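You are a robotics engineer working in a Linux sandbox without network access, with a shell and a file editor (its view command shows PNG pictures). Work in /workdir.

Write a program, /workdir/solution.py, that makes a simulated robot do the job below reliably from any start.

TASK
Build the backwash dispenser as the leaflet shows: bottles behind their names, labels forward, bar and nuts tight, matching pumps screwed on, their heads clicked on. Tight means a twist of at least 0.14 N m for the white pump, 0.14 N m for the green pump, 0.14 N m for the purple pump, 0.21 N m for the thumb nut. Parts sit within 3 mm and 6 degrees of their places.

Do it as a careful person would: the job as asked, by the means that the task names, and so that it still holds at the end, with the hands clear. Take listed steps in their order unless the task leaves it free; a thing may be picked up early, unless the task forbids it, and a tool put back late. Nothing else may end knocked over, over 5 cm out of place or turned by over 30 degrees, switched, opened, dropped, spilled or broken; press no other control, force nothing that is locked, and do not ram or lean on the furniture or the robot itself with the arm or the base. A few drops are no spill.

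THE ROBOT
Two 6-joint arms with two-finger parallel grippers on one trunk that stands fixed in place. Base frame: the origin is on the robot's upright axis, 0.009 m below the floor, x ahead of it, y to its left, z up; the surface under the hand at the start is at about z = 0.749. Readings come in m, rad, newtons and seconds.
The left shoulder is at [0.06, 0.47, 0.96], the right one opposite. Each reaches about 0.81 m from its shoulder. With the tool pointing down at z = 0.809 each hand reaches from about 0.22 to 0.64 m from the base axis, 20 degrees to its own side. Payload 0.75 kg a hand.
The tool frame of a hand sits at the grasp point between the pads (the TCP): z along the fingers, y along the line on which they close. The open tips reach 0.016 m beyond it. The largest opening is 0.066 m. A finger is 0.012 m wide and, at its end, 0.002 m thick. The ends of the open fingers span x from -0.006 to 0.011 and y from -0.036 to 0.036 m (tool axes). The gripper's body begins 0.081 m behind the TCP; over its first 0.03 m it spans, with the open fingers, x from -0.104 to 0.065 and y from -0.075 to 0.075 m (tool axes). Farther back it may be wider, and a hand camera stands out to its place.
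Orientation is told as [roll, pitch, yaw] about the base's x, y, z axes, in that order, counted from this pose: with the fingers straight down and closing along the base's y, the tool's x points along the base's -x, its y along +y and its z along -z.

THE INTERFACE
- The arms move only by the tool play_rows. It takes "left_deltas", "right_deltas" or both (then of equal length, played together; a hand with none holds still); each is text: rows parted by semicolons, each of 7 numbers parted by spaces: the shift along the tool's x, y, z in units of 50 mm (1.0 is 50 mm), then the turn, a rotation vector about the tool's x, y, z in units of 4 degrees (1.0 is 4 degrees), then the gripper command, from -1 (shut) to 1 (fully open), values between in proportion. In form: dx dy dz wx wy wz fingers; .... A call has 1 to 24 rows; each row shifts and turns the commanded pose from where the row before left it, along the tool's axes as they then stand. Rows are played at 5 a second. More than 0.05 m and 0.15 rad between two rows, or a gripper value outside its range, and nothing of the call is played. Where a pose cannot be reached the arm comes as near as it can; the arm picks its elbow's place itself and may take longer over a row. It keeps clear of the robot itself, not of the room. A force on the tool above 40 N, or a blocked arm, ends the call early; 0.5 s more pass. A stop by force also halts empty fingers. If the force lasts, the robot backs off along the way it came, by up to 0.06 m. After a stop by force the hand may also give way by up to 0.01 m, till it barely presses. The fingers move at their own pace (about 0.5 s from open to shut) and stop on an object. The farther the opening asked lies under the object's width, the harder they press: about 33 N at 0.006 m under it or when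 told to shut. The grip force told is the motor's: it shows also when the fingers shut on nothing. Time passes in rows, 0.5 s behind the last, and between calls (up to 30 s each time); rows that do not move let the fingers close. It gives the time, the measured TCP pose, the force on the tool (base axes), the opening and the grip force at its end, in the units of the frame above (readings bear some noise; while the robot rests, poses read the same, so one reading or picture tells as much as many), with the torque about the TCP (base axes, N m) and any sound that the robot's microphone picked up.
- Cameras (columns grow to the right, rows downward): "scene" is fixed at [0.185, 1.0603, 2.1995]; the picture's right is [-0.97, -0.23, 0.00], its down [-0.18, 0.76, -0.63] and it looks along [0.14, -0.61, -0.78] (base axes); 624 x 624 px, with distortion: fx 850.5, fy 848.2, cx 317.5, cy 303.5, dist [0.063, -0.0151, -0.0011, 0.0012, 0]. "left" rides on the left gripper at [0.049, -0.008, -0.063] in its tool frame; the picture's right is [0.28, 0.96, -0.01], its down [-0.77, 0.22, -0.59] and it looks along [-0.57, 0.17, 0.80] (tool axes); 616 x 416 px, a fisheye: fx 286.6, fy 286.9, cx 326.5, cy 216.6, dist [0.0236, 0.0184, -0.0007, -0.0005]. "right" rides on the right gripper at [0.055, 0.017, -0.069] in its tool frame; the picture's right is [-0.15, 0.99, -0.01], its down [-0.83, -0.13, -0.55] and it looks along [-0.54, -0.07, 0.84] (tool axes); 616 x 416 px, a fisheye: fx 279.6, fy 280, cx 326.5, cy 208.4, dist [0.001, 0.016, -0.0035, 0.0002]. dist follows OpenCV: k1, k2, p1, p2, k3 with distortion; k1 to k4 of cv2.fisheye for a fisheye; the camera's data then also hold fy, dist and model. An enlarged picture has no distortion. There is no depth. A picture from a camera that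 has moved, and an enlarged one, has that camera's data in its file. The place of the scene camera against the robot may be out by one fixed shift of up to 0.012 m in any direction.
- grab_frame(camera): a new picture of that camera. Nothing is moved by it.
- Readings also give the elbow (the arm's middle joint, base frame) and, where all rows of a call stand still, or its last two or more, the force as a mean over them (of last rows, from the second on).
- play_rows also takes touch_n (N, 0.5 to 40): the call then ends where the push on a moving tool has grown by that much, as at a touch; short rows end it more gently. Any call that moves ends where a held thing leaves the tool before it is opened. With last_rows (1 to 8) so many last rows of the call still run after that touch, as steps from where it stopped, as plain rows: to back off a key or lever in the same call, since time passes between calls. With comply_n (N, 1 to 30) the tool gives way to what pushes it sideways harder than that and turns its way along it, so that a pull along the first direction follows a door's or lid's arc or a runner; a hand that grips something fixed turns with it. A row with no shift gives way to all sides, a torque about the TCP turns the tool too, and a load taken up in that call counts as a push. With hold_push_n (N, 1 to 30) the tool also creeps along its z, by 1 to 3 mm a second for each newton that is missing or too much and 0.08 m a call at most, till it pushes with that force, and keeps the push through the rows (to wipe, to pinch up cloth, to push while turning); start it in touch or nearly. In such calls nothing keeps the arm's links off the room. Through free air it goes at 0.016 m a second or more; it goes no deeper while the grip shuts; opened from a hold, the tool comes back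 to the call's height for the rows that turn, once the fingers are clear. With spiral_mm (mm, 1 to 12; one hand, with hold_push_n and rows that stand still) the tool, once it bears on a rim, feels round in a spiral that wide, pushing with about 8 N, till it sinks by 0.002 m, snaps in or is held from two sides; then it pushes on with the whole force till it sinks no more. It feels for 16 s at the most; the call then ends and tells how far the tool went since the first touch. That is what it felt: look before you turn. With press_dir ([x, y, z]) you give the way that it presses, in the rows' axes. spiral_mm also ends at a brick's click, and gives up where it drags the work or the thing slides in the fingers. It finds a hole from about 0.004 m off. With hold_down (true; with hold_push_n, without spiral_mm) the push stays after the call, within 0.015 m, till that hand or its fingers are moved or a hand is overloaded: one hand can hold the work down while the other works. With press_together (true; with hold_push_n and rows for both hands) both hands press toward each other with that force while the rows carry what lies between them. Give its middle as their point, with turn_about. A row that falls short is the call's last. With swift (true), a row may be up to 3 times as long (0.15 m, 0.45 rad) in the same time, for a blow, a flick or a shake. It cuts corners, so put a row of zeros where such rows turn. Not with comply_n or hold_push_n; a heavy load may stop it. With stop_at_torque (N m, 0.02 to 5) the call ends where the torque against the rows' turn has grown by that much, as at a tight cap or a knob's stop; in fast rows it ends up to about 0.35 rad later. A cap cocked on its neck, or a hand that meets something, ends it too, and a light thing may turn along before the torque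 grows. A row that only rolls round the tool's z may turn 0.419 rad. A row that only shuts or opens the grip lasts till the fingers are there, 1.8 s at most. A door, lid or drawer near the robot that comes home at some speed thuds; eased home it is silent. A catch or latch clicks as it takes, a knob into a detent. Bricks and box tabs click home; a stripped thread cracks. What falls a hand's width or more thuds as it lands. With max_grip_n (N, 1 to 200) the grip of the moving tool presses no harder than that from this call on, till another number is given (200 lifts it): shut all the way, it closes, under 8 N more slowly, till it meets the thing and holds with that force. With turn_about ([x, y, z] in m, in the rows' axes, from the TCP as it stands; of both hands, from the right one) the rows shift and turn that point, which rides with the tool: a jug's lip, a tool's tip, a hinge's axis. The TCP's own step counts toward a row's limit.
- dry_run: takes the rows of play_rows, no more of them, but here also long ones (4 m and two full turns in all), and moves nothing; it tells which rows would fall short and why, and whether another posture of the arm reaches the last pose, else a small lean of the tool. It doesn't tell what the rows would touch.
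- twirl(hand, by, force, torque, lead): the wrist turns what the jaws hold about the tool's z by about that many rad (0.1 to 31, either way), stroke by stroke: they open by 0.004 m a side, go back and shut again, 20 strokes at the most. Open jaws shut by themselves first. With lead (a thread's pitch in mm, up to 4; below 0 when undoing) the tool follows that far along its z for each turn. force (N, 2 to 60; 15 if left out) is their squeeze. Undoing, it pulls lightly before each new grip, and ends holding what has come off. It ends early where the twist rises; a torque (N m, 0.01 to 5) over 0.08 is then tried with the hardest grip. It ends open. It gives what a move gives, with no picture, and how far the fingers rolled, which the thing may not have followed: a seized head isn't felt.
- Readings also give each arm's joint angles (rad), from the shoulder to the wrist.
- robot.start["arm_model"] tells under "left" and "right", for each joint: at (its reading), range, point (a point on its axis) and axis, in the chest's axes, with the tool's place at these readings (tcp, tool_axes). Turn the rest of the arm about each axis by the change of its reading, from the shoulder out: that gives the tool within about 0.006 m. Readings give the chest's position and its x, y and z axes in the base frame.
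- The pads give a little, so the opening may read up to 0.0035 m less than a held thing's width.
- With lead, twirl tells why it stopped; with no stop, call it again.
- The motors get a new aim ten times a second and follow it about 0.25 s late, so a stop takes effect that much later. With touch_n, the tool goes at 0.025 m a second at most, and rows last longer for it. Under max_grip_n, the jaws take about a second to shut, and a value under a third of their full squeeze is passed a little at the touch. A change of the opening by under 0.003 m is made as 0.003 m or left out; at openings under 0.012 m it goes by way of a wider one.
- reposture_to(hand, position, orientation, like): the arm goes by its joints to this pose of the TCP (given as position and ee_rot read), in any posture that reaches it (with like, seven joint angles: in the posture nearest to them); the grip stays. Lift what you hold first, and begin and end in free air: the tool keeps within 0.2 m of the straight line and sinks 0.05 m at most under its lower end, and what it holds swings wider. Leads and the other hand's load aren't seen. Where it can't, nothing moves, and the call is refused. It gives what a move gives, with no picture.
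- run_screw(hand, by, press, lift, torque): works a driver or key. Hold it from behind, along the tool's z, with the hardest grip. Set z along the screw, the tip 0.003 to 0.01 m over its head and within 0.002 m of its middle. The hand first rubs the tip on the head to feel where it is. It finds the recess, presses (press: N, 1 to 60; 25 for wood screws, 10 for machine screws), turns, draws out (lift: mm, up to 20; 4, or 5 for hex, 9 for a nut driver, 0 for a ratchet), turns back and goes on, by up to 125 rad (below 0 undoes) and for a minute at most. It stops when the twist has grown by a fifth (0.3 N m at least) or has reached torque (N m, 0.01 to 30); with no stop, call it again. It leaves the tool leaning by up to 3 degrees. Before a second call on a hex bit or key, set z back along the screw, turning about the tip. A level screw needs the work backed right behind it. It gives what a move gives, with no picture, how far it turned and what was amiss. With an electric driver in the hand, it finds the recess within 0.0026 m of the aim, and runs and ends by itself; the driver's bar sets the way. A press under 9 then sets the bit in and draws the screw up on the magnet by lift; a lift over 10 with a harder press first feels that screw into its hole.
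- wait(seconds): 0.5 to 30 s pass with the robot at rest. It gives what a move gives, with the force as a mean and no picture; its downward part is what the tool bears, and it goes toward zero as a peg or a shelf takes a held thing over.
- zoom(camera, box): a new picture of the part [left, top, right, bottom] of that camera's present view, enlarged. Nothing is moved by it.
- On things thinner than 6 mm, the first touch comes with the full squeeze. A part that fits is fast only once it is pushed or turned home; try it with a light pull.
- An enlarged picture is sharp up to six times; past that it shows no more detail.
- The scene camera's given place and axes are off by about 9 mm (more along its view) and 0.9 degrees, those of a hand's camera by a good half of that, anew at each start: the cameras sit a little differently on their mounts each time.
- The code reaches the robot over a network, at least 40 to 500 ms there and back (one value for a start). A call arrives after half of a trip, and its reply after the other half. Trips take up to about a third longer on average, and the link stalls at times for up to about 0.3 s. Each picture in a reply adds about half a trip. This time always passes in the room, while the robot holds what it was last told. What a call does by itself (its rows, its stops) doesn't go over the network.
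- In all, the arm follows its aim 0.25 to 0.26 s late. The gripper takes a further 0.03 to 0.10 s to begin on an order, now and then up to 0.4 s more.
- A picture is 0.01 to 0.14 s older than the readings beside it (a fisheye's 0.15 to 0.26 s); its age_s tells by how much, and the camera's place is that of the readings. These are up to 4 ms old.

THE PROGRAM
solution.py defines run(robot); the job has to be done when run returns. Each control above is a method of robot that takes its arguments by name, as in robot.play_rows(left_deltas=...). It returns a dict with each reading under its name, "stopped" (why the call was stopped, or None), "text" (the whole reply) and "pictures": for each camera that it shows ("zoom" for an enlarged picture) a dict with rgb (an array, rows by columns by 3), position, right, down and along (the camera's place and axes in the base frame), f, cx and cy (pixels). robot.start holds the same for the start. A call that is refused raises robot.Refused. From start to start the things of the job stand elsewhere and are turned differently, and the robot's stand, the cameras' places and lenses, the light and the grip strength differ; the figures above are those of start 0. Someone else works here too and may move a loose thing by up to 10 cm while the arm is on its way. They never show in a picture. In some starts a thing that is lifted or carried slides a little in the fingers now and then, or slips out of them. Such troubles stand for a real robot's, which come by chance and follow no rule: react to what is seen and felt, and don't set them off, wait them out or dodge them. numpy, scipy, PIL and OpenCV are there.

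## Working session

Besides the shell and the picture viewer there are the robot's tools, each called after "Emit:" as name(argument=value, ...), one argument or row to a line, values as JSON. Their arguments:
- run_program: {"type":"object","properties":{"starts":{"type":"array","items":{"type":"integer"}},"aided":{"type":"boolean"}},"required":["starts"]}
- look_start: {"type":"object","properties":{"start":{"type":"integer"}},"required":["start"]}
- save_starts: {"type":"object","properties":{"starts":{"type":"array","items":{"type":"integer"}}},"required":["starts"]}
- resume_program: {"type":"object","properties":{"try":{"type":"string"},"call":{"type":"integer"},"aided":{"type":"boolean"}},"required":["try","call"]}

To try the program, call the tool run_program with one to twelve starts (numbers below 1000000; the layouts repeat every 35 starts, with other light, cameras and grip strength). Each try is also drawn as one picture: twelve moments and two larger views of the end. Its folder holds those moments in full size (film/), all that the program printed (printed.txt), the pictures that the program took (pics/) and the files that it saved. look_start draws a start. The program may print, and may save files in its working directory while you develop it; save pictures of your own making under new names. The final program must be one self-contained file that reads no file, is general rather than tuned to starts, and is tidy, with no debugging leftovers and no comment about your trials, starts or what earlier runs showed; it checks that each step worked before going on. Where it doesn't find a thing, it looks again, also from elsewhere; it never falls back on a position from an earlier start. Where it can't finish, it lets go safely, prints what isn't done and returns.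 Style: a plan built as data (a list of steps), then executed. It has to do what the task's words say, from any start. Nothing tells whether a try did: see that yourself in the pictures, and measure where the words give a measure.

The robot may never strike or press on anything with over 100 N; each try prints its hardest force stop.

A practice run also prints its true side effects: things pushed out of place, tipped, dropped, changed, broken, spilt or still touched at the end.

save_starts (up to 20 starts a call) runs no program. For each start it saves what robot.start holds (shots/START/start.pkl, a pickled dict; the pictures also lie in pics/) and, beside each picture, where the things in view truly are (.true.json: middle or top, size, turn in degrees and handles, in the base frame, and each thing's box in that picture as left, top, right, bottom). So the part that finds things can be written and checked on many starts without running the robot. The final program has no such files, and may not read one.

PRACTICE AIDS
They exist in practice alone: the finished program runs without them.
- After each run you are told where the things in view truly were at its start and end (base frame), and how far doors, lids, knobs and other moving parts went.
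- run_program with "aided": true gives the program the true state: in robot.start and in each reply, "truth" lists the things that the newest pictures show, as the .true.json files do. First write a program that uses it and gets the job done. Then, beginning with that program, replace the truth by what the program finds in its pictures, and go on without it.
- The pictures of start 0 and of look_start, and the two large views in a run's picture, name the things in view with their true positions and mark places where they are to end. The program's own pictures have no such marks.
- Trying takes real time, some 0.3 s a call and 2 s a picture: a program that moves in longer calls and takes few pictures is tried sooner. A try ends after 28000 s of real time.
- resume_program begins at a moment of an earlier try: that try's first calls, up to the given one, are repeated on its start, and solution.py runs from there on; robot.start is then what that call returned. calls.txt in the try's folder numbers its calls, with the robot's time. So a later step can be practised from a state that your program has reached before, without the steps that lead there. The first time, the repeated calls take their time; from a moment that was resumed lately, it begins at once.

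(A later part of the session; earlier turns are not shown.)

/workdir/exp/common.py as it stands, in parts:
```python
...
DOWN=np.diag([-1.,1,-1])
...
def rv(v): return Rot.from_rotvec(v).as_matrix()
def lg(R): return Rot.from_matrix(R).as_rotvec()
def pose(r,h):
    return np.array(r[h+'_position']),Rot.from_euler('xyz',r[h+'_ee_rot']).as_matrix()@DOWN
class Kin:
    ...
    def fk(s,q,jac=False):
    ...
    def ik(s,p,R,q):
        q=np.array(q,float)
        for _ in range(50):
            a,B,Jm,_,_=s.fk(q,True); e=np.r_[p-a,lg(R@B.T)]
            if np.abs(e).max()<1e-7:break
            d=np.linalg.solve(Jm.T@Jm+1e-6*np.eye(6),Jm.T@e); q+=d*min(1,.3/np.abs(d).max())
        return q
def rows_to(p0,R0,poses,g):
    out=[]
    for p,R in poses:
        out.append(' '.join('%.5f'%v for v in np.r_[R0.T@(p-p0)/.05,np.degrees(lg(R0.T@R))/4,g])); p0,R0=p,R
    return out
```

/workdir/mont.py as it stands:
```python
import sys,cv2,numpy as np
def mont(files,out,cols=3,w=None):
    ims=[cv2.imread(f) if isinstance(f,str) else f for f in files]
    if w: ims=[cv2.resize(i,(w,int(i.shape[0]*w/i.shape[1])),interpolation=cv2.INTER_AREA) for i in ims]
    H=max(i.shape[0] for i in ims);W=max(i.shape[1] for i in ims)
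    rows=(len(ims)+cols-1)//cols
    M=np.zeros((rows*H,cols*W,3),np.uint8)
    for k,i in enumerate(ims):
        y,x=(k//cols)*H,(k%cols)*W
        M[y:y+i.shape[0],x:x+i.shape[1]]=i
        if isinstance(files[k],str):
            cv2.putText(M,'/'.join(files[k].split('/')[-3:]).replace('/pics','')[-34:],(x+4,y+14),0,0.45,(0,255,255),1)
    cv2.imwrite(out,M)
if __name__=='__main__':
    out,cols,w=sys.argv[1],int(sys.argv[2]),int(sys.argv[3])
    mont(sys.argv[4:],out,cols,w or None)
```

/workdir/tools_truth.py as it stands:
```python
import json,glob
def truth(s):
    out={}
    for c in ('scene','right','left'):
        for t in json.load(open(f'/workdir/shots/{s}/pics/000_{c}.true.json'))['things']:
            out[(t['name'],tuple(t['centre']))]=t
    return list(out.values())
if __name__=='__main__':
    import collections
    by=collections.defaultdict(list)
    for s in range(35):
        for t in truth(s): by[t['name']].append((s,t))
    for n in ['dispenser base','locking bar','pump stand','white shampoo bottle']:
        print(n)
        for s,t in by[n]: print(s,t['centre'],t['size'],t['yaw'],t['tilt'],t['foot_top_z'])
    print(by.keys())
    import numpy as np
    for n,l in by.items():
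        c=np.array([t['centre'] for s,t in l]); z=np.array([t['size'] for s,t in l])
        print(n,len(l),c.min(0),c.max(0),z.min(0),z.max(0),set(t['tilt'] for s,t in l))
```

```bash
cd /workdir && head -38 runs/004_start0/printed.txt
```

```text
[ 0.0001  0.0002 -0.0007] [0.002  0.0025 0.0009]
0.8 0.4 [0.343 0.087 1.005] e [0. 0. 0.] dq [-1.  2. -1.  1.  2.  0.] fk [ 0.1  0.2 -0.7] [-0.  0.  1.] [-1.1, 1.7, -1.3] None
1.8 0.4 [0.343 0.087 1.005] e [0. 0. 0.] dq [-1.  2. -1.  1.  2.  0.] fk [ 0.1  0.2 -0.7] [-0.  0.  1.] [-0.6, 2.0, -1.6] None
4.2 1.0 [0.45 0.2  1.  ] e [-1.6  0.4 -9.3] dq [-2. 17.  2.  6.  7. -3.] fk [ 0.2 -0.1  0.5] [-1. -0. -1.] [-4.2, 2.9, -4.7] None
5.1 0.4 [0.45 0.2  1.  ] e [-0.8  0.2 -8.7] dq [-2. 17.  0.  6.  7. -5.] fk [-0.3 -0.2  0.5] [-0. -1. -1.] [-4.9, 3.2, -5.2] None
6.0 0.7 [0.45 0.2  1.  ] e [-0.8  0.2 -8.7] dq [-2. 17.  0.  6.  7. -5.] fk [-0.3 -0.2  0.5] [-0. -1. -1.] [-4.7, 3.7, -4.2] None
7.8 0.6 [0.45 0.2  1.  ] e [-0.8  0.2 -8.6] dq [-2. 17.  0.  6.  7. -5.] fk [-0.3 -0.2  0.4] [-0. -1. -1.] [-5.0, 2.9, -5.2] None
8.7 0.4 [0.453 0.2   1.   ] e [-1.  -0.2 -4. ] dq [-2.  8.  1.  6.  6. -2.] fk [-0.   0.4  0.2] [ 0. -1.  2.] [-8.2, 4.8, -5.2] None
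9.8 0.5 [0.456 0.2   1.   ] e [-0.8  0.3  0.8] dq [-3. -2.  0.  7.  5. -4.] fk [0.1 0.6 0.2] [1. 1. 1.] [-9.0, 5.4, -4.0] None
10.8 0.4 [0.459 0.2   1.   ] e [-1.3 -0.3  3.1] dq [-2. -8.  4.  7. -1. -2.] fk [ 0.3  0.5 -0.4] [ 1. -1.  2.] [-11.5, 7.1, -4.9] None
11.7 0.7 [0.462 0.2   1.   ] e [-1.2  0.   3.1] dq [-1. -9.  4.  7. -0. -5.] fk [-0.1  0.1  0.1] [ 1.  1. -1.] [-11.4, 7.3, -4.6] None
12.7 0.4 [0.459 0.2   1.   ] e [2.  0.4 2.1] dq [ -5.   2. -10.   7.   4.  -8.] fk [-0.3 -0.3 -0. ] [ 1. -2. -1.] [6.1, -3.5, 4.0] None
13.6 0.4 [0.456 0.2   1.   ] e [ 2.9  0.2 -1.7] dq [ -6.  12. -14.   7.   7.  -9.] fk [-0.3  0.2  0.2] [ 1.  1. -1.] [7.6, -4.2, 4.6] None
14.6 0.4 [0.453 0.2   1.   ] e [ 3.3 -0.1 -5.8] dq [ -7.  22. -17.   6.   9.  -9.] fk [0.1 0.2 0.7] [-0. -2.  0.] [10.4, -7.1, 3.6] None
15.5 0.4 [0.45 0.2  1.  ] e [  3.   -0.8 -10.4] dq [ -6.  31. -17.   6.   9.  -8.] fk [0.1 0.3 0.6] [-1. -2.  0.] [13.4, -7.9, 2.6] None
16.4 0.4 [0.447 0.2   1.   ] e [  2.1  -1.5 -10.5] dq [ -3.  33. -15.   6.  10.  -6.] fk [-0.1  0.3 -0.6] [ 1.  1. -1.] [12.6, -7.6, 3.8] None
17.4 0.7 [0.444 0.2   1.   ] e [  2.6  -0.8 -10.6] dq [ -4.  31. -13.   6.   8.  -6.] fk [-0.4 -0.2 -0. ] [ 0. -0.  0.] [13.4, -8.8, 3.0] None
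18.3 0.4 [0.444 0.203 1.   ] e [  0.7  -2.9 -11. ] dq [  1.  29. -10.   6.   5.  -1.] fk [-0.1  0.   0.5] [ 1. -2.  0.] [12.7, -9.4, 2.8] None
19.2 0.4 [0.444 0.206 1.   ] e [  0.4  -3.5 -10.8] dq [  2.  30. -10.   6.   4.   1.] fk [ 0.3  0.5 -0.3] [ 2. -1.  1.] [11.4, -9.2, 2.4] None
20.2 0.4 [0.444 0.209 1.   ] e [  0.8  -2.7 -11. ] dq [ 0. 29. -9.  7.  5. -1.] fk [ 0.   0.5 -0.1] [ 2. -0.  1.] [12.2, -8.6, 2.6] None
21.1 0.4 [0.444 0.212 1.   ] e [  0.7  -2.3 -10.2] dq [ 0. 29. -9.  7.  6. -3.] fk [-0.1  0.1 -0.3] [ 2. -0. -1.] [11.5, -8.4, 2.8] None
22.0 0.4 [0.444 0.209 1.   ] e [  0.3   0.8 -10.4] dq [-5. 20.  3.  7.  1. -8.] fk [ 0.1  0.1 -0.1] [ 1. -1. -1.] [0.5, 0.0, -3.1] None
23.0 0.6 [0.444 0.206 1.   ] e [ -1.2   1.8 -10.2] dq [-5. 14. 13.  6. -3. -8.] fk [ 0.3  0.2 -0.3] [ 1. -1. -1.] [-3.7, 2.7, -4.6] None
23.9 0.4 [0.444 0.203 1.   ] e [-0.3  2.1 -6.2] dq [ -8.   8.   9.   6.  -2. -10.] fk [ 0.5  0.5 -0.1] [ 1. -2.  0.] [-5.4, 4.8, -4.8] None
24.9 0.4 [0.444 0.2   1.   ] e [-0.8  1.6 -2.5] dq [-6.  0.  8.  6. -1. -6.] fk [0.4 0.4 0.2] [ 0. -1.  2.] [-6.9, 5.0, -5.5] None
25.8 0.4 [0.444 0.197 1.   ] e [-0.9  1.   1. ] dq [-4. -7.  7.  6. -2. -4.] fk [0.1 0.3 0. ] [ 1. -0.  2.] [-10.0, 7.6, -4.4] None
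26.8 0.4 [0.444 0.194 1.   ] e [-0.8  2.   2.8] dq [ -5. -12.  10.   6.  -4.  -6.] fk [-0.2  0.1 -0.2] [ 1. -1.  1.] [-10.8, 7.6, -5.2] None
27.7 0.4 [0.444 0.194 0.997] e [-1.1  1.4  4.9] dq [ -5. -11.   0.   6.   6.  -6.] fk [0.4 0.5 0.1] [1. 0. 1.] [-5.8, 3.7, -0.9] None
28.6 0.9 [0.444 0.194 0.994] e [0.6 0.4 7.5] dq [-3. -9. -9.  6.  7. -6.] fk [-0.4 -0.3 -0.4] [ 0. -0. -1.] [-0.5, 0.4, 3.3] None
29.6 0.4 [0.444 0.194 0.991] e [ 0.9 -0.2  7.6] dq [ -3. -10. -10.   6.   4.  -6.] fk [-0.1 -0.1  0.1] [-0. -2. -1.] [3.2, -1.4, 4.9] None
30.5 0.4 [0.444 0.194 0.988] e [ 0.6 -0.2  8.6] dq [ -3. -11. -11.   6.   7.  -6.] fk [ 0.1 -0.1 -0. ] [-0. -2. -1.] [2.9, -2.2, 3.4] None
31.4 0.4 [0.444 0.194 0.991] e [0.1 0.2 5.3] dq [ -3. -10.  -3.   6.   1.  -4.] fk [-0.   0.   0.3] [ 0. -0.  1.] [-7.3, 5.1, -2.1] None
32.4 0.4 [0.444 0.194 0.994] e [-0.7  0.5  2.8] dq [-3. -7.  3.  6. -0. -4.] fk [ 0.   0.2 -0.3] [0. 0. 1.] [-10.2, 8.3, -4.4] None
33.3 0.4 [0.444 0.194 0.997] e [-0.8  0.6  3.4] dq [-3. -7.  0.  6.  3. -4.] fk [ 0.1  0.1 -0.3] [1. 1. 1.] [-9.9, 7.3, -4.2] None
34.2 0.8 [0.444 0.194 1.   ] e [-1.5  1.1  1.1] dq [-3. -6.  7.  6.  0. -4.] fk [ 0.   0.2 -0.4] [1. 1. 1.] [-9.6, 6.4, -4.1] None
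35.1 0.4 [0.444 0.194 1.003] e [-1.4  0.7  1.4] dq [-2. -6.  7.  6. -1. -4.] fk [ 0.1 -0.1 -0.7] [ 2. -0.  0.] [-9.1, 7.0, -5.1] None
36.1 0.4 [0.444 0.194 1.006] e [-1.3  0.6  1.6] dq [-3. -6.  5.  6. -0. -4.] fk [ 0.3  0.3 -0.6] [2. 2. 1.] [-9.6, 7.0, -5.2] None
37.7 0.7 [ 0.5  -0.05  1.  ] e [-31.5 146.3   4.1] dq [-125.  -74.   -0.    6.   75. -126.] fk [-0.7 -0.3 -0. ] [0. 2. 0.] [-9.0, 7.8, -2.8] None
```

```bash
cd /workdir && cat > /tmp/r.py <<'EOF'
import sys; sys.path.insert(0,'/workdir'); sys.path.insert(0,'/workdir/exp')
from tools_truth import truth
from common import *
import cv2
np.set_printoptions(precision=2)
L=np.array([.06,.47]);Rr=np.array([.06,-.47])
st=pickle.load(open('/workdir/shots/0/start.pkl','rb'))
K=Kin(st,'left'); print([np.linalg.norm(K.pt[i+1]-K.pt[i]) for i in range(5)],np.linalg.norm(K.p-K.pt[4]))
ims=[]
for s in range(35):
    T=truth(s); b=[t for t in T if t['name']=='dispenser base'][0]
    a=np.radians(b['yaw']); u=np.array([np.cos(a),np.sin(a)]); k=b['size'][0]/.31
    P=np.array([np.array(b['centre'][:2])+u*d*k for d in(-.134,-.067,0,.067,.134)])
    f=lambda n,S:np.array([np.linalg.norm(np.array(t['centre'][:2])-S) for t in T if t['name'].endswith(n)])
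    print(s,b['yaw'],'L',np.linalg.norm(P-L,axis=1),'R',np.linalg.norm(P-Rr,axis=1),'bot',f('bottle',L),'pump',f('pump',Rr),'bar',f('bar',L),'hd %.2f %.2f'%(f('head',Rr).min(),f('head',Rr).max()),'nut',f('nut',Rr))
    im=np.full((270,380,3),255,np.uint8); px=lambda p:(int(190-p[1]*300),int(270-p[0]*300))
    for S in (L,Rr): cv2.circle(im,px(S),int(.585*300),(200,200,200))
    for t in T:
        a=np.radians(t['yaw']); u=np.array([np.cos(a),np.sin(a)]);v=np.array([-u[1],u[0]]); c=np.array(t['centre'][:2])
        col=(0,160,0) if 'green' in t['name'] else (160,0,120) if 'purple' in t['name'] else (0,0,255) if 'white' in t['name'] else (0,0,0)
        cv2.polylines(im,[np.array([px(c+i*u*t['size'][0]/2+j*v*t['size'][1]/2) for i,j in((1,1),(1,-1),(-1,-1),(-1,1))])],True,col)
        if 'base' in t['name'] or 'bottle' in t['name']: cv2.line(im,px(c),px(c-v*.06),col)
    cv2.putText(im,str(s),(5,20),0,.6,(0,0,0)); cv2.rectangle(im,(0,0),(379,269),(0,0,0)); ims.append(im)
from mont import mont
mont(ims,'/workdir/v/a.png',5)
EOF
python3 /tmp/r.py
```

```text
[np.float64(0.04800000000000004), np.float64(0.3058475764167505), np.float64(0.20001772421463057), np.float64(0.1000270463424768), np.float64(0.10481192680224899)] 0.19982414768991258
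0 124.0 L [0.78 0.72 0.66 0.59 0.53] R [0.64 0.65 0.66 0.67 0.69] bot [0.52 0.58 0.6 ] pump [0.48 0.48 0.48] bar [0.42] hd 0.27 0.40 nut [0.42 0.33]
1 15.0 L [0.63 0.65 0.68 0.71 0.75] R [0.49 0.55 0.6  0.66 0.72] bot [0.67 0.51 0.5 ] pump [0.55 0.54 0.58] bar [0.45] hd 0.33 0.44 nut [0.32 0.31]
2 -97.0 L [0.64 0.67 0.71 0.76 0.8 ] R [0.77 0.72 0.67 0.62 0.58] bot [0.58 0.6 ] pump [0.54 0.62 0.58] bar [0.39] hd 0.35 0.57 nut [0.49 0.4 ]
3 6.0 L [0.55 0.58 0.62 0.66 0.71] R [0.57 0.61 0.66 0.71 0.76] bot [0.63 0.61 0.58] pump [0.61 0.52 0.56] bar [0.39] hd 0.42 0.49 nut [0.36 0.32]
4 -74.0 L [0.44 0.49 0.54 0.6  0.65] R [0.82 0.77 0.73 0.69 0.66] bot [0.43 0.35 0.34] pump [0.58 0.54 0.56] bar [0.28] hd 0.35 0.49 nut [0.54 0.42]
5 0.0 L [0.57 0.6  0.65 0.69 0.74] R [0.53 0.57 0.61 0.66 0.71] bot [0.56 0.6  0.49] pump [0.57 0.55 0.54] bar [0.41] hd 0.34 0.50 nut [0.45 0.41]
6 -38.0 L [0.47 0.53 0.59 0.66 0.72] R [0.61 0.6  0.59 0.6  0.61] bot [0.53 0.51 0.51] pump [0.53 0.46 0.49] bar [0.28] hd 0.21 0.39 nut [0.36 0.28]
7 -90.0 L [0.47 0.52 0.57 0.62 0.68] R [0.73 0.67 0.62 0.56 0.51] bot [0.54 0.36 0.42] pump [0.4  0.43 0.46] bar [0.22] hd 0.23 0.42 nut [0.4  0.33]
8 80.0 L [0.87 0.82 0.77 0.73 0.69] R [0.54 0.58 0.63 0.68 0.74] bot [0.62 0.49 0.58] pump [0.56 0.59 0.57] bar [0.48] hd 0.37 0.49 nut [0.43 0.4 ]
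9 22.0 L [0.61 0.62 0.64 0.67 0.7 ] R [0.51 0.57 0.63 0.69 0.75] bot [0.51 0.64 0.52] pump [0.55 0.58 0.61] bar [0.39] hd 0.43 0.52 nut [0.39 0.41]
10 -81.0 L [0.53 0.58 0.64 0.69 0.75] R [0.7  0.66 0.61 0.57 0.54] bot [0.3  0.48 0.51] pump [0.48 0.51 0.45] bar [0.4] hd 0.23 0.31 nut [0.45 0.37]
11 91.0 L [0.86 0.81 0.76 0.71 0.67] R [0.56 0.59 0.63 0.66 0.71] bot [0.53 0.61 0.6 ] pump [0.53 0.51 0.55] bar [0.38] hd 0.33 0.43 nut [0.37 0.42]
12 65.0 L [0.67 0.64 0.61 0.6  0.58] R [0.55 0.61 0.67 0.73 0.79] bot [0.47 0.6  0.53] pump [0.49 0.47 0.5 ] bar [0.39] hd 0.33 0.47 nut [0.51 0.4 ]
13 -54.0 L [0.64 0.7  0.76 0.82 0.88] R [0.69 0.68 0.68 0.68 0.68] bot [0.68 0.66 0.58] pump [0.58 0.59 0.59] bar [0.5] hd 0.29 0.47 nut [0.39 0.34]
14 178.0 L [0.64 0.59 0.54 0.49 0.44] R [0.78 0.74 0.71 0.67 0.65] bot [0.38 0.39 0.54] pump [0.56 0.56 0.56] bar [0.25] hd 0.40 0.59 nut [0.41 0.48]
15 -177.0 L [0.68 0.62 0.57 0.52 0.47] R [0.83 0.78 0.74 0.69 0.65] bot [0.6  0.47 0.49] pump [0.73 0.66 0.69] bar [0.36] hd 0.51 0.63 nut [0.48 0.41]
16 142.0 L [0.8  0.74 0.68 0.62 0.56] R [0.53 0.51 0.5  0.5  0.51] bot [0.51 0.47 0.37] pump [0.56 0.61 0.58] bar [0.35] hd 0.37 0.43 nut [0.28 0.36]
17 80.0 L [0.82 0.77 0.73 0.69 0.66] R [0.58 0.63 0.68 0.74 0.79] bot [0.53 0.62 0.55] pump [0.55 0.6  0.65] bar [0.47] hd 0.34 0.43 nut [0.45 0.4 ]
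18 164.0 L [0.79 0.74 0.69 0.64 0.59] R [0.65 0.61 0.58 0.55 0.53] bot [0.6  0.5  0.54] pump [0.53 0.54 0.53] bar [0.34] hd 0.38 0.44 nut [0.34 0.34]
19 -178.0 L [0.71 0.66 0.62 0.58 0.54] R [0.72 0.67 0.62 0.58 0.54] bot [0.51 0.55 0.55] pump [0.55 0.54 0.54] bar [0.34] hd 0.30 0.55 nut [0.44 0.43]
20 -4.0 L [0.58 0.61 0.65 0.69 0.74] R [0.49 0.52 0.56 0.6  0.65] bot [0.59 0.67 0.55] pump [0.56 0.54 0.51] bar [0.41] hd 0.31 0.44 nut [0.41 0.44]
21 -162.0 L [0.67 0.64 0.61 0.59 0.58] R [0.71 0.65 0.59 0.54 0.49] bot [0.62 0.61 0.58] pump [0.41 0.39 0.45] bar [0.38] hd 0.31 0.36 nut [0.48 0.21]
22 -93.0 L [0.65 0.7  0.75 0.81 0.87] R [0.63 0.58 0.53 0.49 0.45] bot [0.58 0.61 0.48] pump [0.45 0.49 0.54] bar [0.48] hd 0.26 0.34 nut [0.3 0.2]
23 9.0 L [0.58 0.6  0.63 0.66 0.7 ] R [0.49 0.53 0.58 0.63 0.68] bot [0.45 0.54 0.55] pump [0.43 0.41 0.42] bar [0.34] hd 0.26 0.44 nut [0.38 0.3 ]
24 -108.0 L [0.65 0.67 0.7  0.74 0.78] R [0.77 0.71 0.65 0.59 0.53] bot [0.43 0.39 0.48] pump [0.54 0.53 0.55] bar [0.3] hd 0.27 0.45 nut [0.38 0.47]
25 -31.0 L [0.62 0.69 0.75 0.82 0.89] R [0.52 0.53 0.55 0.59 0.62] bot [0.68 0.68 0.6 ] pump [0.53 0.53 0.53] bar [0.53] hd 0.33 0.40 nut [0.46 0.35]
26 -91.0 L [0.6  0.64 0.69 0.75 0.8 ] R [0.64 0.59 0.54 0.5  0.46] bot [0.42 0.38 0.58] pump [0.42 0.45 0.43] bar [0.36] hd 0.22 0.32 nut [0.31 0.36]
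27 166.0 L [0.76 0.7  0.64 0.58 0.52] R [0.75 0.71 0.68 0.64 0.62] bot [0.6  0.55 0.61] pump [0.56 0.52 0.6 ] bar [0.48] hd 0.29 0.47 nut [0.49 0.41]
28 -3.0 L [0.61 0.64 0.68 0.72 0.77] R [0.49 0.53 0.57 0.61 0.66] bot [0.47 0.56 0.65] pump [0.55 0.52 0.57] bar [0.47] hd 0.27 0.47 nut [0.49 0.32]
29 96.0 L [0.84 0.78 0.72 0.67 0.62] R [0.57 0.6  0.64 0.68 0.73] bot [0.53 0.49 0.46] pump [0.55 0.52 0.58] bar [0.36] hd 0.31 0.39 nut [0.43 0.38]
30 -86.0 L [0.59 0.64 0.68 0.74 0.79] R [0.81 0.76 0.71 0.67 0.63] bot [0.46 0.63 0.51] pump [0.56 0.51 0.53] bar [0.42] hd 0.36 0.54 nut [0.32 0.43]
31 -177.0 L [0.76 0.7  0.65 0.61 0.57] R [0.77 0.71 0.66 0.61 0.56] bot [0.56 0.56 0.47] pump [0.63 0.59 0.67] bar [0.39] hd 0.50 0.55 nut [0.43 0.44]
32 20.0 L [0.64 0.65 0.67 0.7  0.73] R [0.47 0.54 0.6  0.67 0.73] bot [0.57 0.56 0.55] pump [0.59 0.59 0.59] bar [0.42] hd 0.33 0.51 nut [0.34 0.37]
33 177.0 L [0.71 0.66 0.62 0.57 0.53] R [0.72 0.68 0.63 0.6  0.56] bot [0.55 0.58 0.6 ] pump [0.44 0.46 0.5 ] bar [0.42] hd 0.22 0.42 nut [0.44 0.47]
34 -96.0 L [0.56 0.6  0.64 0.69 0.74] R [0.75 0.69 0.64 0.59 0.54] bot [0.56 0.55 0.49] pump [0.53 0.56 0.54] bar [0.46] hd 0.30 0.46 nut [0.42 0.29]
```

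View /workdir/v/a.png

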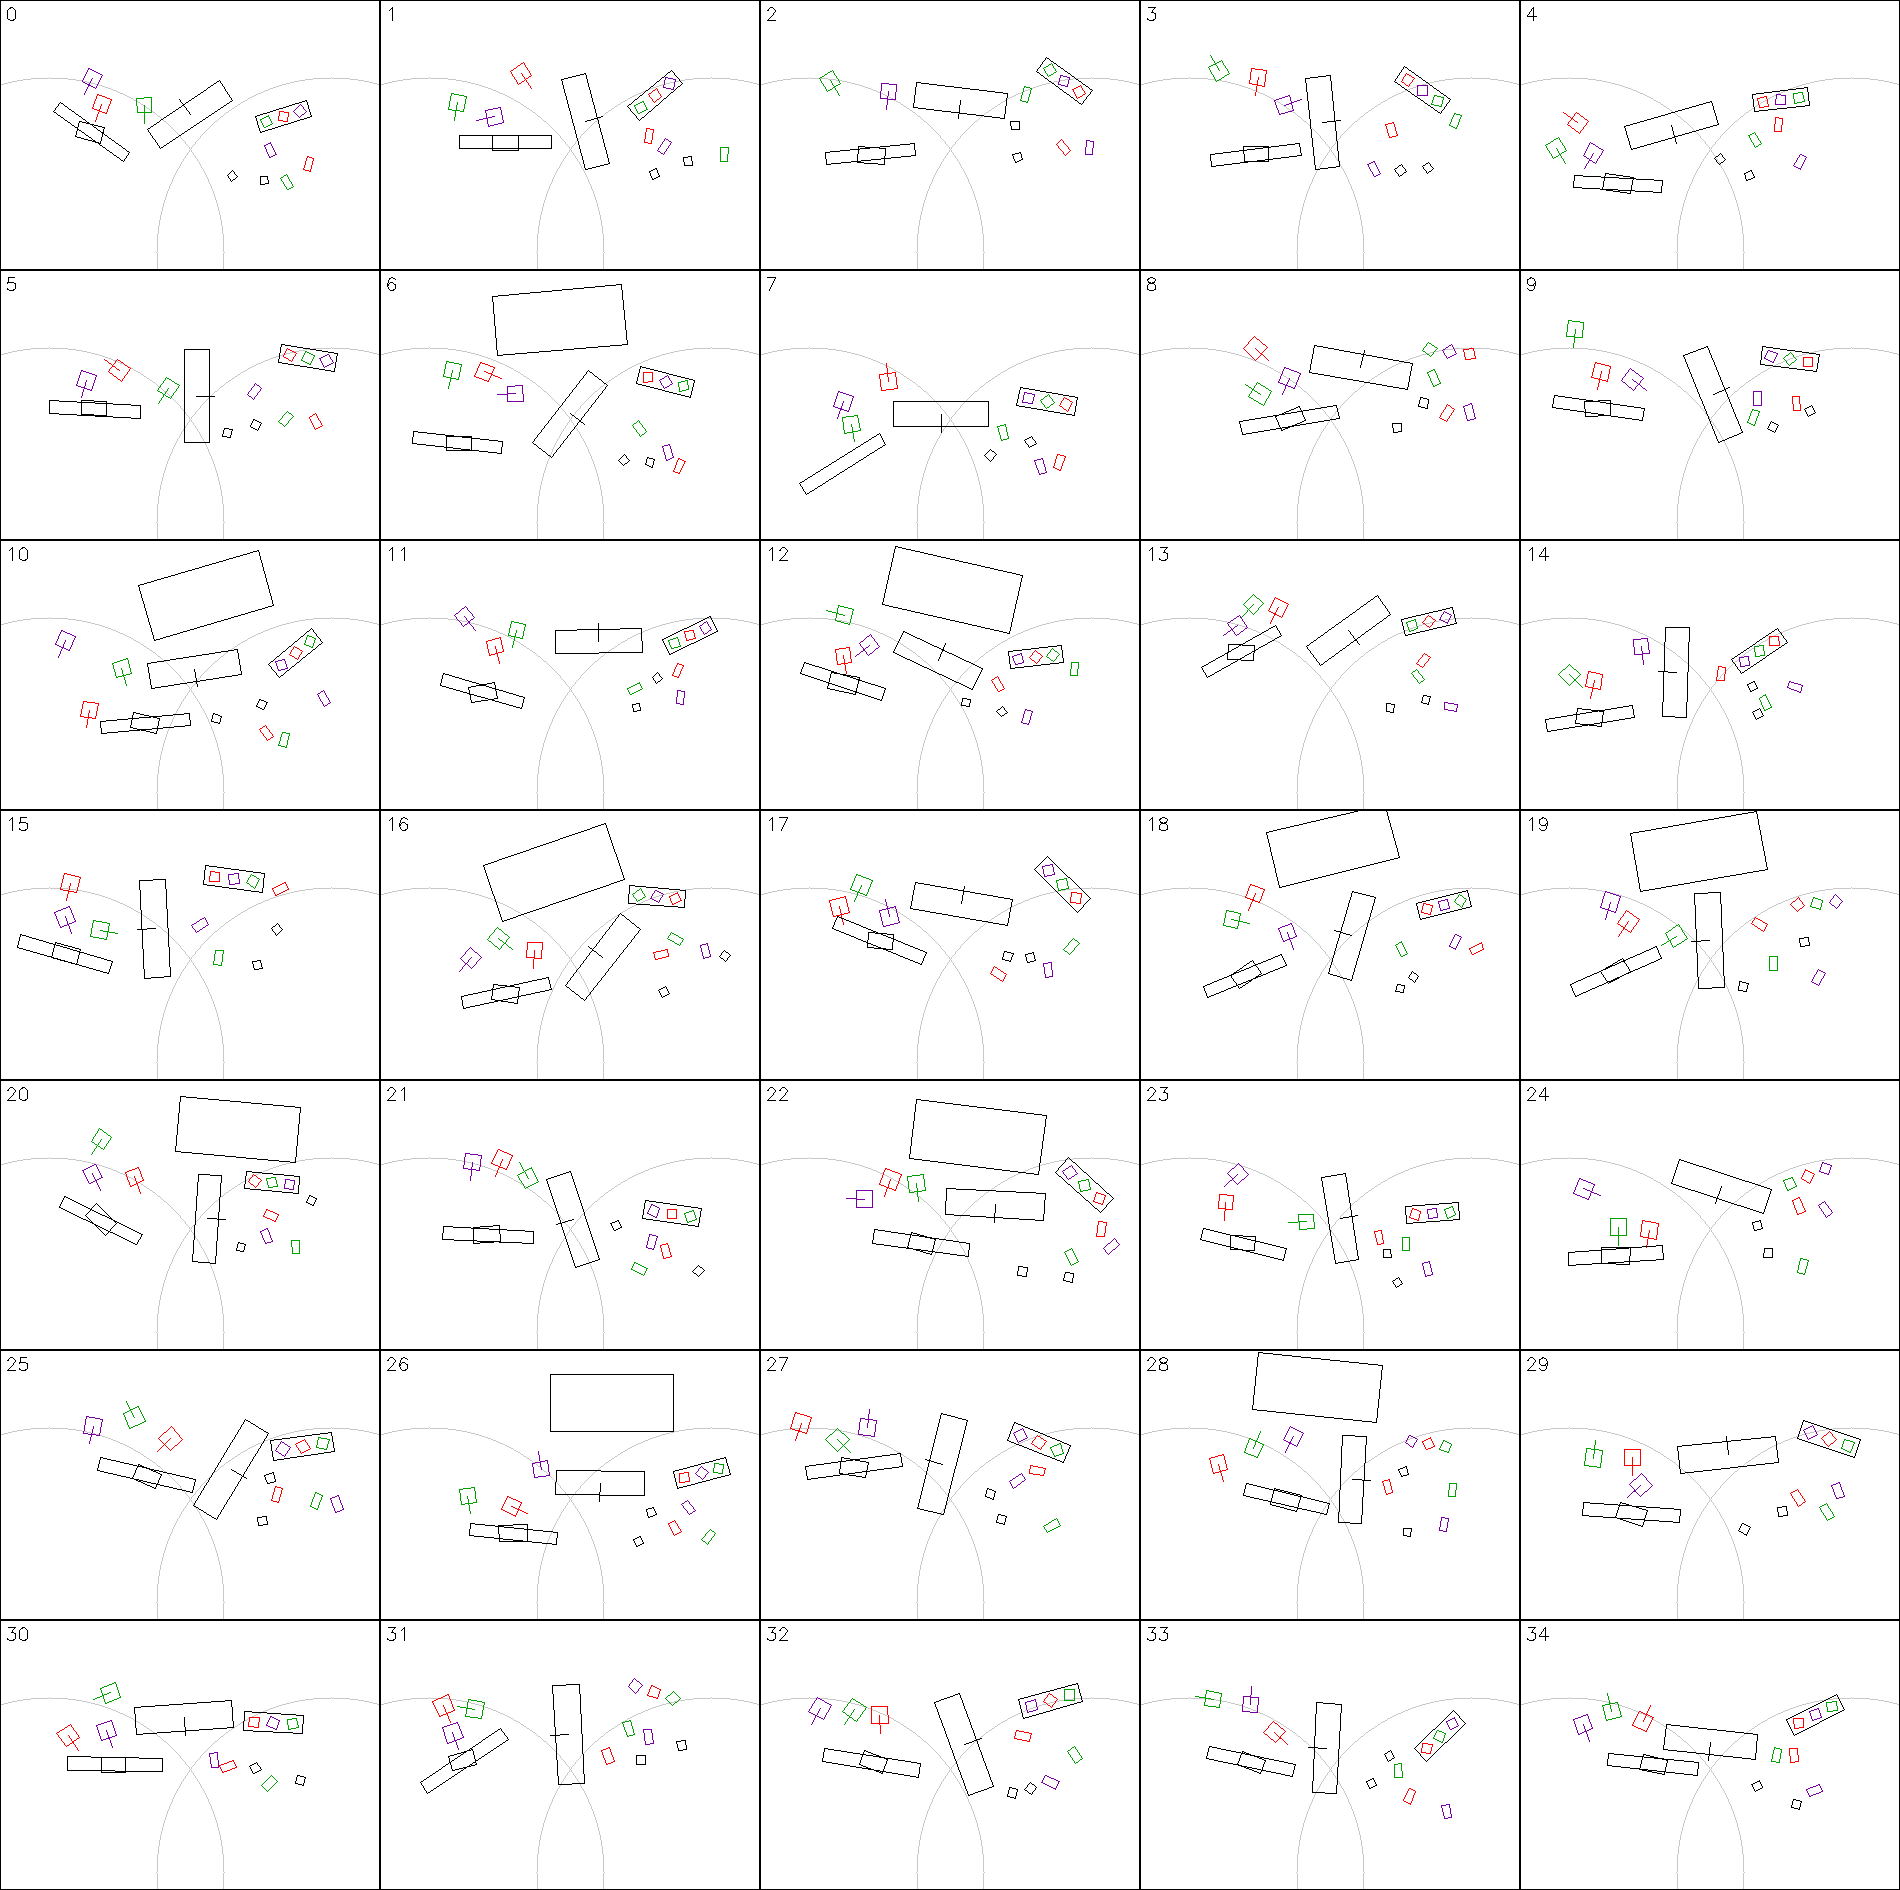

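```bash
cd /workdir && cat >> exp/common.py <<'EOF'
class Arm:
    def __init__(s,robot,h):
        s.robot=robot;s.h=h;s.K=Kin(robot.start,h);s.r=robot.start
        s.cp,s.cR=pose(s.r,h); s.qc=s.K.ik(s.cp,s.cR,s.q); s.g=1
    @property
    def q(s): return np.array(s.r[s.h+'_joint angles'])[J]
    def play(s,qs,**kw):
        rows=rows_to(*s.K.fk(s.qc),[s.K.fk(q) for q in qs],s.g)
        for i in range(0,len(rows),24):
            s.r=s.robot.play_rows(**{s.h+'_deltas':';'.join(rows[i:i+24])},**kw)
            if s.r['stopped'] or 'out of reach' in s.r['text']: print('!!',s.r['stopped'],extra(s.r)); break
        s.qc=qs[-1]
        return s.r
    def goq(s,q,**kw):
        for n in range(1,200):
            qs=[s.qc+(q-s.qc)*k/n for k in range(n+1)]; P=[s.K.fk(x) for x in qs]
            if all(np.linalg.norm(a[0]-b[0])<.048 and np.linalg.norm(lg(a[1].T@b[1]))<.145 for a,b in zip(P,P[1:])):break
        return s.play(qs[1:]+[q,q],**kw)
    def line(s,p,R,step=.04,**kw):
        p0,R0=s.K.fk(s.qc); w=lg(R0.T@R); n=int(max(np.linalg.norm(p-p0)/step,np.linalg.norm(w)/.14))+1
        qs=[s.qc]
        for k in range(1,n+1): qs.append(s.K.ik(p0+(p-p0)*k/n,R0@rv(w*k/n),qs[-1]))
        return s.play(qs[1:],**kw)
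def extra(r):
    return [l for l in r['text'].split('\n') if not l.startswith(('t:','left_','right_','chest','left joints','right joints'))]
def strip(r):
    r=dict(r); r['pictures']={c:{k:v for k,v in p.items() if k!='rgb'} for c,p in r['pictures'].items()}; return r
EOF
cat exp/common.py > solution.py; cat >> solution.py <<'EOF'
def run(robot):
    rng=np.random.default_rng(1); log=[]
    arms={h:Arm(robot,h) for h in ('left','right')}
    park={h:a.K.ik(np.array([.3,.55*(1 if h=='left' else -1),1.1]),DOWN,a.q) for h,a in arms.items()}
    for h,a in arms.items(): a.goq(park[h])
    log.append(('scene',None,robot.zoom(camera='scene',box=[0,0,624,624])['pictures']['zoom']))
    for h,a in arms.items():
        sg=1 if h=='left' else -1
        p0,R0=pose(robot.start,h); al=R0.T@robot.start['pictures'][h]['along']
        n=0
        while n<26:
            p=np.array([rng.uniform(.3,.55),sg*rng.uniform(-.05,.45),rng.uniform(.96,1.08)])
            R=rv(np.r_[rng.normal(0,.3,2),0])@rv([0,0,rng.uniform(-2,2)])@DOWN
            q=a.K.ik(p,R,park[h])
            if np.linalg.norm(a.K.fk(q)[0]-p)>1e-4 or q[2]<.45 or (q<a.K.rng[:,0]+.15).any() or (q>a.K.rng[:,1]-.15).any() or q[4]<.5: continue
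            d=np.array([.68,-.03,.8])-p; d/=np.linalg.norm(d)
            if d@R@al<np.cos(.5): continue
            if min(a.K.fk(a.qc+(q-a.qc)*k)[0][2] for k in np.linspace(0,1,10))<.95: continue
            a.goq(q); n+=1
            pic=robot.zoom(camera=h,box=[108,8,508,408])['pictures']['zoom']
            log.append((h,strip(a.r)|{'qc':a.qc},pic))
        a.goq(park[h])
    pickle.dump((strip(robot.start),log),open('log.pkl','wb'))
EOF
```

```text
(no output)
```

Emit:
run_program(
  starts=[0,12,29],
)

```text
start 0: the program ran to its end; ended at 176 s after 109 calls; force stops 0; side effects: none; picture: runs/005_start0/film.png
truly, at the start (base frame, m): dispenser base middle [0.518, 0.0, 0.806], turned 124.0 degrees; white shampoo bottle middle [0.553, 0.294, 0.804], turned -109.0 degrees; green conditioner bottle middle [0.549, 0.153, 0.804], turned -88.0 degrees; purple toner bottle middle [0.638, 0.326, 0.804], turned -117.0 degrees; locking bar middle [0.46, 0.327, 0.765], turned 54.0 degrees; white pump middle [0.511, -0.311, 0.82], turned -93.0 degrees; white pump head middle [0.353, -0.396, 0.759], turned 76.0 degrees; green pump middle [0.494, -0.256, 0.82], turned -64.0 degrees; green pump head middle [0.293, -0.324, 0.759], turned -60.0 degrees; purple pump middle [0.529, -0.367, 0.82], turned -136.0 degrees; purple pump head middle [0.4, -0.267, 0.759], turned 116.0 degrees; thumb nut middle [0.314, -0.141, 0.756], turned -51.0 degrees; thumb nut middle [0.299, -0.248, 0.756], turned 93.0 degrees; pump stand middle [0.511, -0.311, 0.796], turned -73.0 degrees; bar rest middle [0.459, 0.333, 0.756], turned -104.0 degrees
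truly, at the end (base frame, m): dispenser base middle [0.518, 0.0, 0.806], turned 124.0 degrees; white shampoo bottle middle [0.553, 0.294, 0.804], turned -109.0 degrees; green conditioner bottle middle [0.549, 0.153, 0.804], turned -88.0 degrees; purple toner bottle middle [0.638, 0.326, 0.804], turned -117.0 degrees; locking bar middle [0.46, 0.327, 0.765], turned 54.0 degrees; white pump middle [0.511, -0.311, 0.82], turned -93.0 degrees; white pump head middle [0.353, -0.396, 0.759], turned 76.0 degrees; green pump middle [0.494, -0.256, 0.82], turned -64.0 degrees; green pump head middle [0.293, -0.324, 0.759], turned -60.0 degrees; purple pump middle [0.529, -0.367, 0.82], turned -136.0 degrees; purple pump head middle [0.4, -0.267, 0.759], turned 116.0 degrees; thumb nut middle [0.314, -0.141, 0.756], turned -51.0 degrees; thumb nut middle [0.299, -0.248, 0.756], turned 93.0 degrees; bar rest middle [0.459, 0.333, 0.756], turned -104.0 degrees; pump stand middle [0.511, -0.311, 0.796], turned -73.0 degrees

start 12: the program ran to its end; ended at 164 s after 109 calls; force stops 0; side effects: none; picture: runs/005_start12/film.png
truly, at the start (base frame, m): dispenser base middle [0.499, 0.04, 0.805], turned 65.0 degrees; white shampoo bottle middle [0.514, 0.355, 0.803], turned -82.0 degrees; green conditioner bottle middle [0.65, 0.353, 0.803], turned 165.0 degrees; purple toner bottle middle [0.55, 0.268, 0.803], turned -142.0 degrees; locking bar middle [0.429, 0.357, 0.762], turned -108.0 degrees; white pump middle [0.51, -0.286, 0.819], turned -40.0 degrees; white pump head middle [0.419, -0.161, 0.758], turned -58.0 degrees; green pump middle [0.516, -0.343, 0.819], turned 53.0 degrees; green pump head middle [0.47, -0.415, 0.758],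 turned -93.0 degrees; purple pump middle [0.503, -0.228, 0.819], turned 16.0 degrees; purple pump head middle [0.309, -0.256, 0.758], turned -107.0 degrees; thumb nut middle [0.358, -0.053, 0.754], turned -97.0 degrees; thumb nut middle [0.328, -0.174, 0.754], turned -51.0 degrees; pump stand middle [0.51, -0.286, 0.795], turned -83.0 degrees; bar rest middle [0.423, 0.355, 0.754], turned -102.0 degrees; leaflet middle [0.733, -0.009, 0.885], turned -103.0 degrees
truly, at the end (base frame, m): dispenser base middle [0.499, 0.04, 0.805], turned 65.0 degrees; white shampoo bottle middle [0.514, 0.355, 0.803], turned -82.0 degrees; green conditioner bottle middle [0.65, 0.353, 0.803], turned 165.0 degrees; purple toner bottle middle [0.55, 0.268, 0.803], turned -142.0 degrees; locking bar middle [0.429, 0.357, 0.762], turned -108.0 degrees; white pump middle [0.51, -0.286, 0.819], turned -40.0 degrees; white pump head middle [0.419, -0.161, 0.758], turned -58.0 degrees; green pump middle [0.516, -0.343, 0.819], turned 53.0 degrees; green pump head middle [0.47, -0.415, 0.758], turned -93.0 degrees; purple pump middle [0.503, -0.228, 0.819], turned 16.0 degrees; purple pump head middle [0.309, -0.256, 0.758], turned -107.0 degrees; thumb nut middle [0.358, -0.053, 0.754], turned -97.0 degrees; thumb nut middle [0.328, -0.174, 0.754], turned -51.0 degrees; bar rest middle [0.423, 0.355, 0.754], turned -102.0 degrees

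start 29: the program ran to its end; ended at 164 s after 109 calls; force stops 0; side effects: none; picture: runs/005_start29/film.png
truly, at the start (base frame, m): dispenser base middle [0.551, -0.061, 0.8], turned 96.0 degrees; white shampoo bottle middle [0.542, 0.258, 0.798], turned -90.0 degrees; green conditioner bottle middle [0.54, 0.388, 0.798], turned 83.0 degrees; purple toner bottle middle [0.449, 0.231, 0.798], turned -137.0 degrees; locking bar middle [0.358, 0.262, 0.751], turned 86.0 degrees; white pump middle [0.603, -0.397, 0.816], turned 44.0 degrees; white pump head middle [0.407, -0.293, 0.747], turned -58.0 degrees; green pump middle [0.581, -0.459, 0.816], turned 161.0 degrees; green pump head middle [0.359, -0.39, 0.747], turned -61.0 degrees; purple pump middle [0.624, -0.334, 0.816], turned -61.0 degrees; purple pump head middle [0.431, -0.426, 0.747], turned -71.0 degrees; thumb nut middle [0.302, -0.115, 0.743], turned -120.0 degrees; thumb nut middle [0.361, -0.241, 0.743], turned -82.0 degrees; bar rest middle [0.353, 0.262, 0.742], turned -107.0 degrees; pump stand middle [0.603, -0.397, 0.789], turned -109.0 degrees
truly, at the end (base frame, m): dispenser base middle [0.551, -0.061, 0.8], turned 96.0 degrees; white shampoo bottle middle [0.542, 0.258, 0.798], turned -90.0 degrees; green conditioner bottle middle [0.54, 0.388, 0.798], turned 83.0 degrees; purple toner bottle middle [0.449, 0.231, 0.798], turned -137.0 degrees; locking bar middle [0.358, 0.262, 0.751], turned 86.0 degrees; white pump middle [0.603, -0.397, 0.816], turned 44.0 degrees; white pump head middle [0.407, -0.293, 0.747], turned -58.0 degrees; green pump middle [0.581, -0.459, 0.816], turned 161.0 degrees; green pump head middle [0.359, -0.39, 0.747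], turned -61.0 degrees; purple pump middle [0.624, -0.334, 0.816], turned -61.0 degrees; purple pump head middle [0.431, -0.426, 0.747], turned -71.0 degrees; thumb nut middle [0.302, -0.115, 0.743], turned -120.0 degrees; thumb nut middle [0.361, -0.241, 0.743], turned -82.0 degrees
```

```bash
cd /workdir; ls runs; ls -la runs/00[5-7]*/ | head -40; python3 mont.py v/a.png 4 480 runs/00[5-7]*/pics/0{01,05,12,33}_zoom.png
```

```text
003_start0
004_start0
005_start0
005_start12
005_start29
runs/005_start0/:
total 60072
drwxr-xr-x 4 agent agent     4096 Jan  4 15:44 .
drwxr-xr-x 7 agent agent     4096 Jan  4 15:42 ..
-rw-r--r-- 1 agent agent     1958 Jan  1  1970 calls.txt
drwxr-xr-x 2 agent agent     4096 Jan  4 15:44 film
-rw-r--r-- 1 agent agent   986866 Jan  1  1970 film.png
-rw-r--r-- 1 agent agent 60497647 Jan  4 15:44 log.pkl
drwxr-xr-x 2 agent agent     4096 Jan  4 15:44 pics
-rw-r--r-- 1 agent agent        0 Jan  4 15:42 printed.txt
-rw-r--r-- 1 agent agent     4381 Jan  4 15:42 solution.py

runs/005_start12/:
total 60072
drwxr-xr-x 4 agent agent     4096 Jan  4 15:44 .
drwxr-xr-x 7 agent agent     4096 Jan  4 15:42 ..
-rw-r--r-- 1 agent agent     1952 Jan  1  1970 calls.txt
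drwxr-xr-x 2 agent agent     4096 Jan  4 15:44 film
-rw-r--r-- 1 agent agent   984313 Jan  1  1970 film.png
-rw-r--r-- 1 agent agent 60497306 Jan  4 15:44 log.pkl
drwxr-xr-x 2 agent agent     4096 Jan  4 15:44 pics
-rw-r--r-- 1 agent agent        0 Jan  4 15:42 printed.txt
-rw-r--r-- 1 agent agent     4381 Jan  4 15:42 solution.py

runs/005_start29/:
total 60076
drwxr-xr-x 4 agent agent     4096 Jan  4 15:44 .
drwxr-xr-x 7 agent agent     4096 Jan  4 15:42 ..
-rw-r--r-- 1 agent agent     1954 Jan  1  1970 calls.txt
drwxr-xr-x 2 agent agent     4096 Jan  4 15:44 film
-rw-r--r-- 1 agent agent   987859 Jan  1  1970 film.png
-rw-r--r-- 1 agent agent 60497583 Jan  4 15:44 log.pkl
drwxr-xr-x 2 agent agent     4096 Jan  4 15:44 pics
-rw-r--r-- 1 agent agent        0 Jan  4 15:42 printed.txt
-rw-r--r-- 1 agent agent     4381 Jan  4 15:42 solution.py[ WARN:0@0.007] global loadsave.cpp:275 findDecoder imread_('runs/00[5-7]*/pics/001_zoom.png'): can't open/read file: check file path/integrity
[ WARN:0@0.007] global loadsave.cpp:275 findDecoder imread_('runs/00[5-7]*/pics/005_zoom.png'): can't open/read file: check file path/integrity
[ WARN:0@0.007] global loadsave.cpp:275 findDecoder imread_('runs/00[5-7]*/pics/012_zoom.png'): can't open/read file: check file path/integrity
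Traceback (most recent call last):
  File "/workdir/mont.py", line 16, in <module>
    mont(sys.argv[4:],out,cols,w or None)
    ~~~~^^^^^^^^^^^^^^^^^^^^^^^^^^^^^^^^^
  File "/workdir/mont.py", line 4, in mont
    if w: ims=[cv2.resize(i,(w,int(i.shape[0]*w/i.shape[1])),interpolation=cv2.INTER_AREA) for i in ims]
                                   ^^^^^^^
AttributeError: 'NoneType' object has no attribute 'shape'
```

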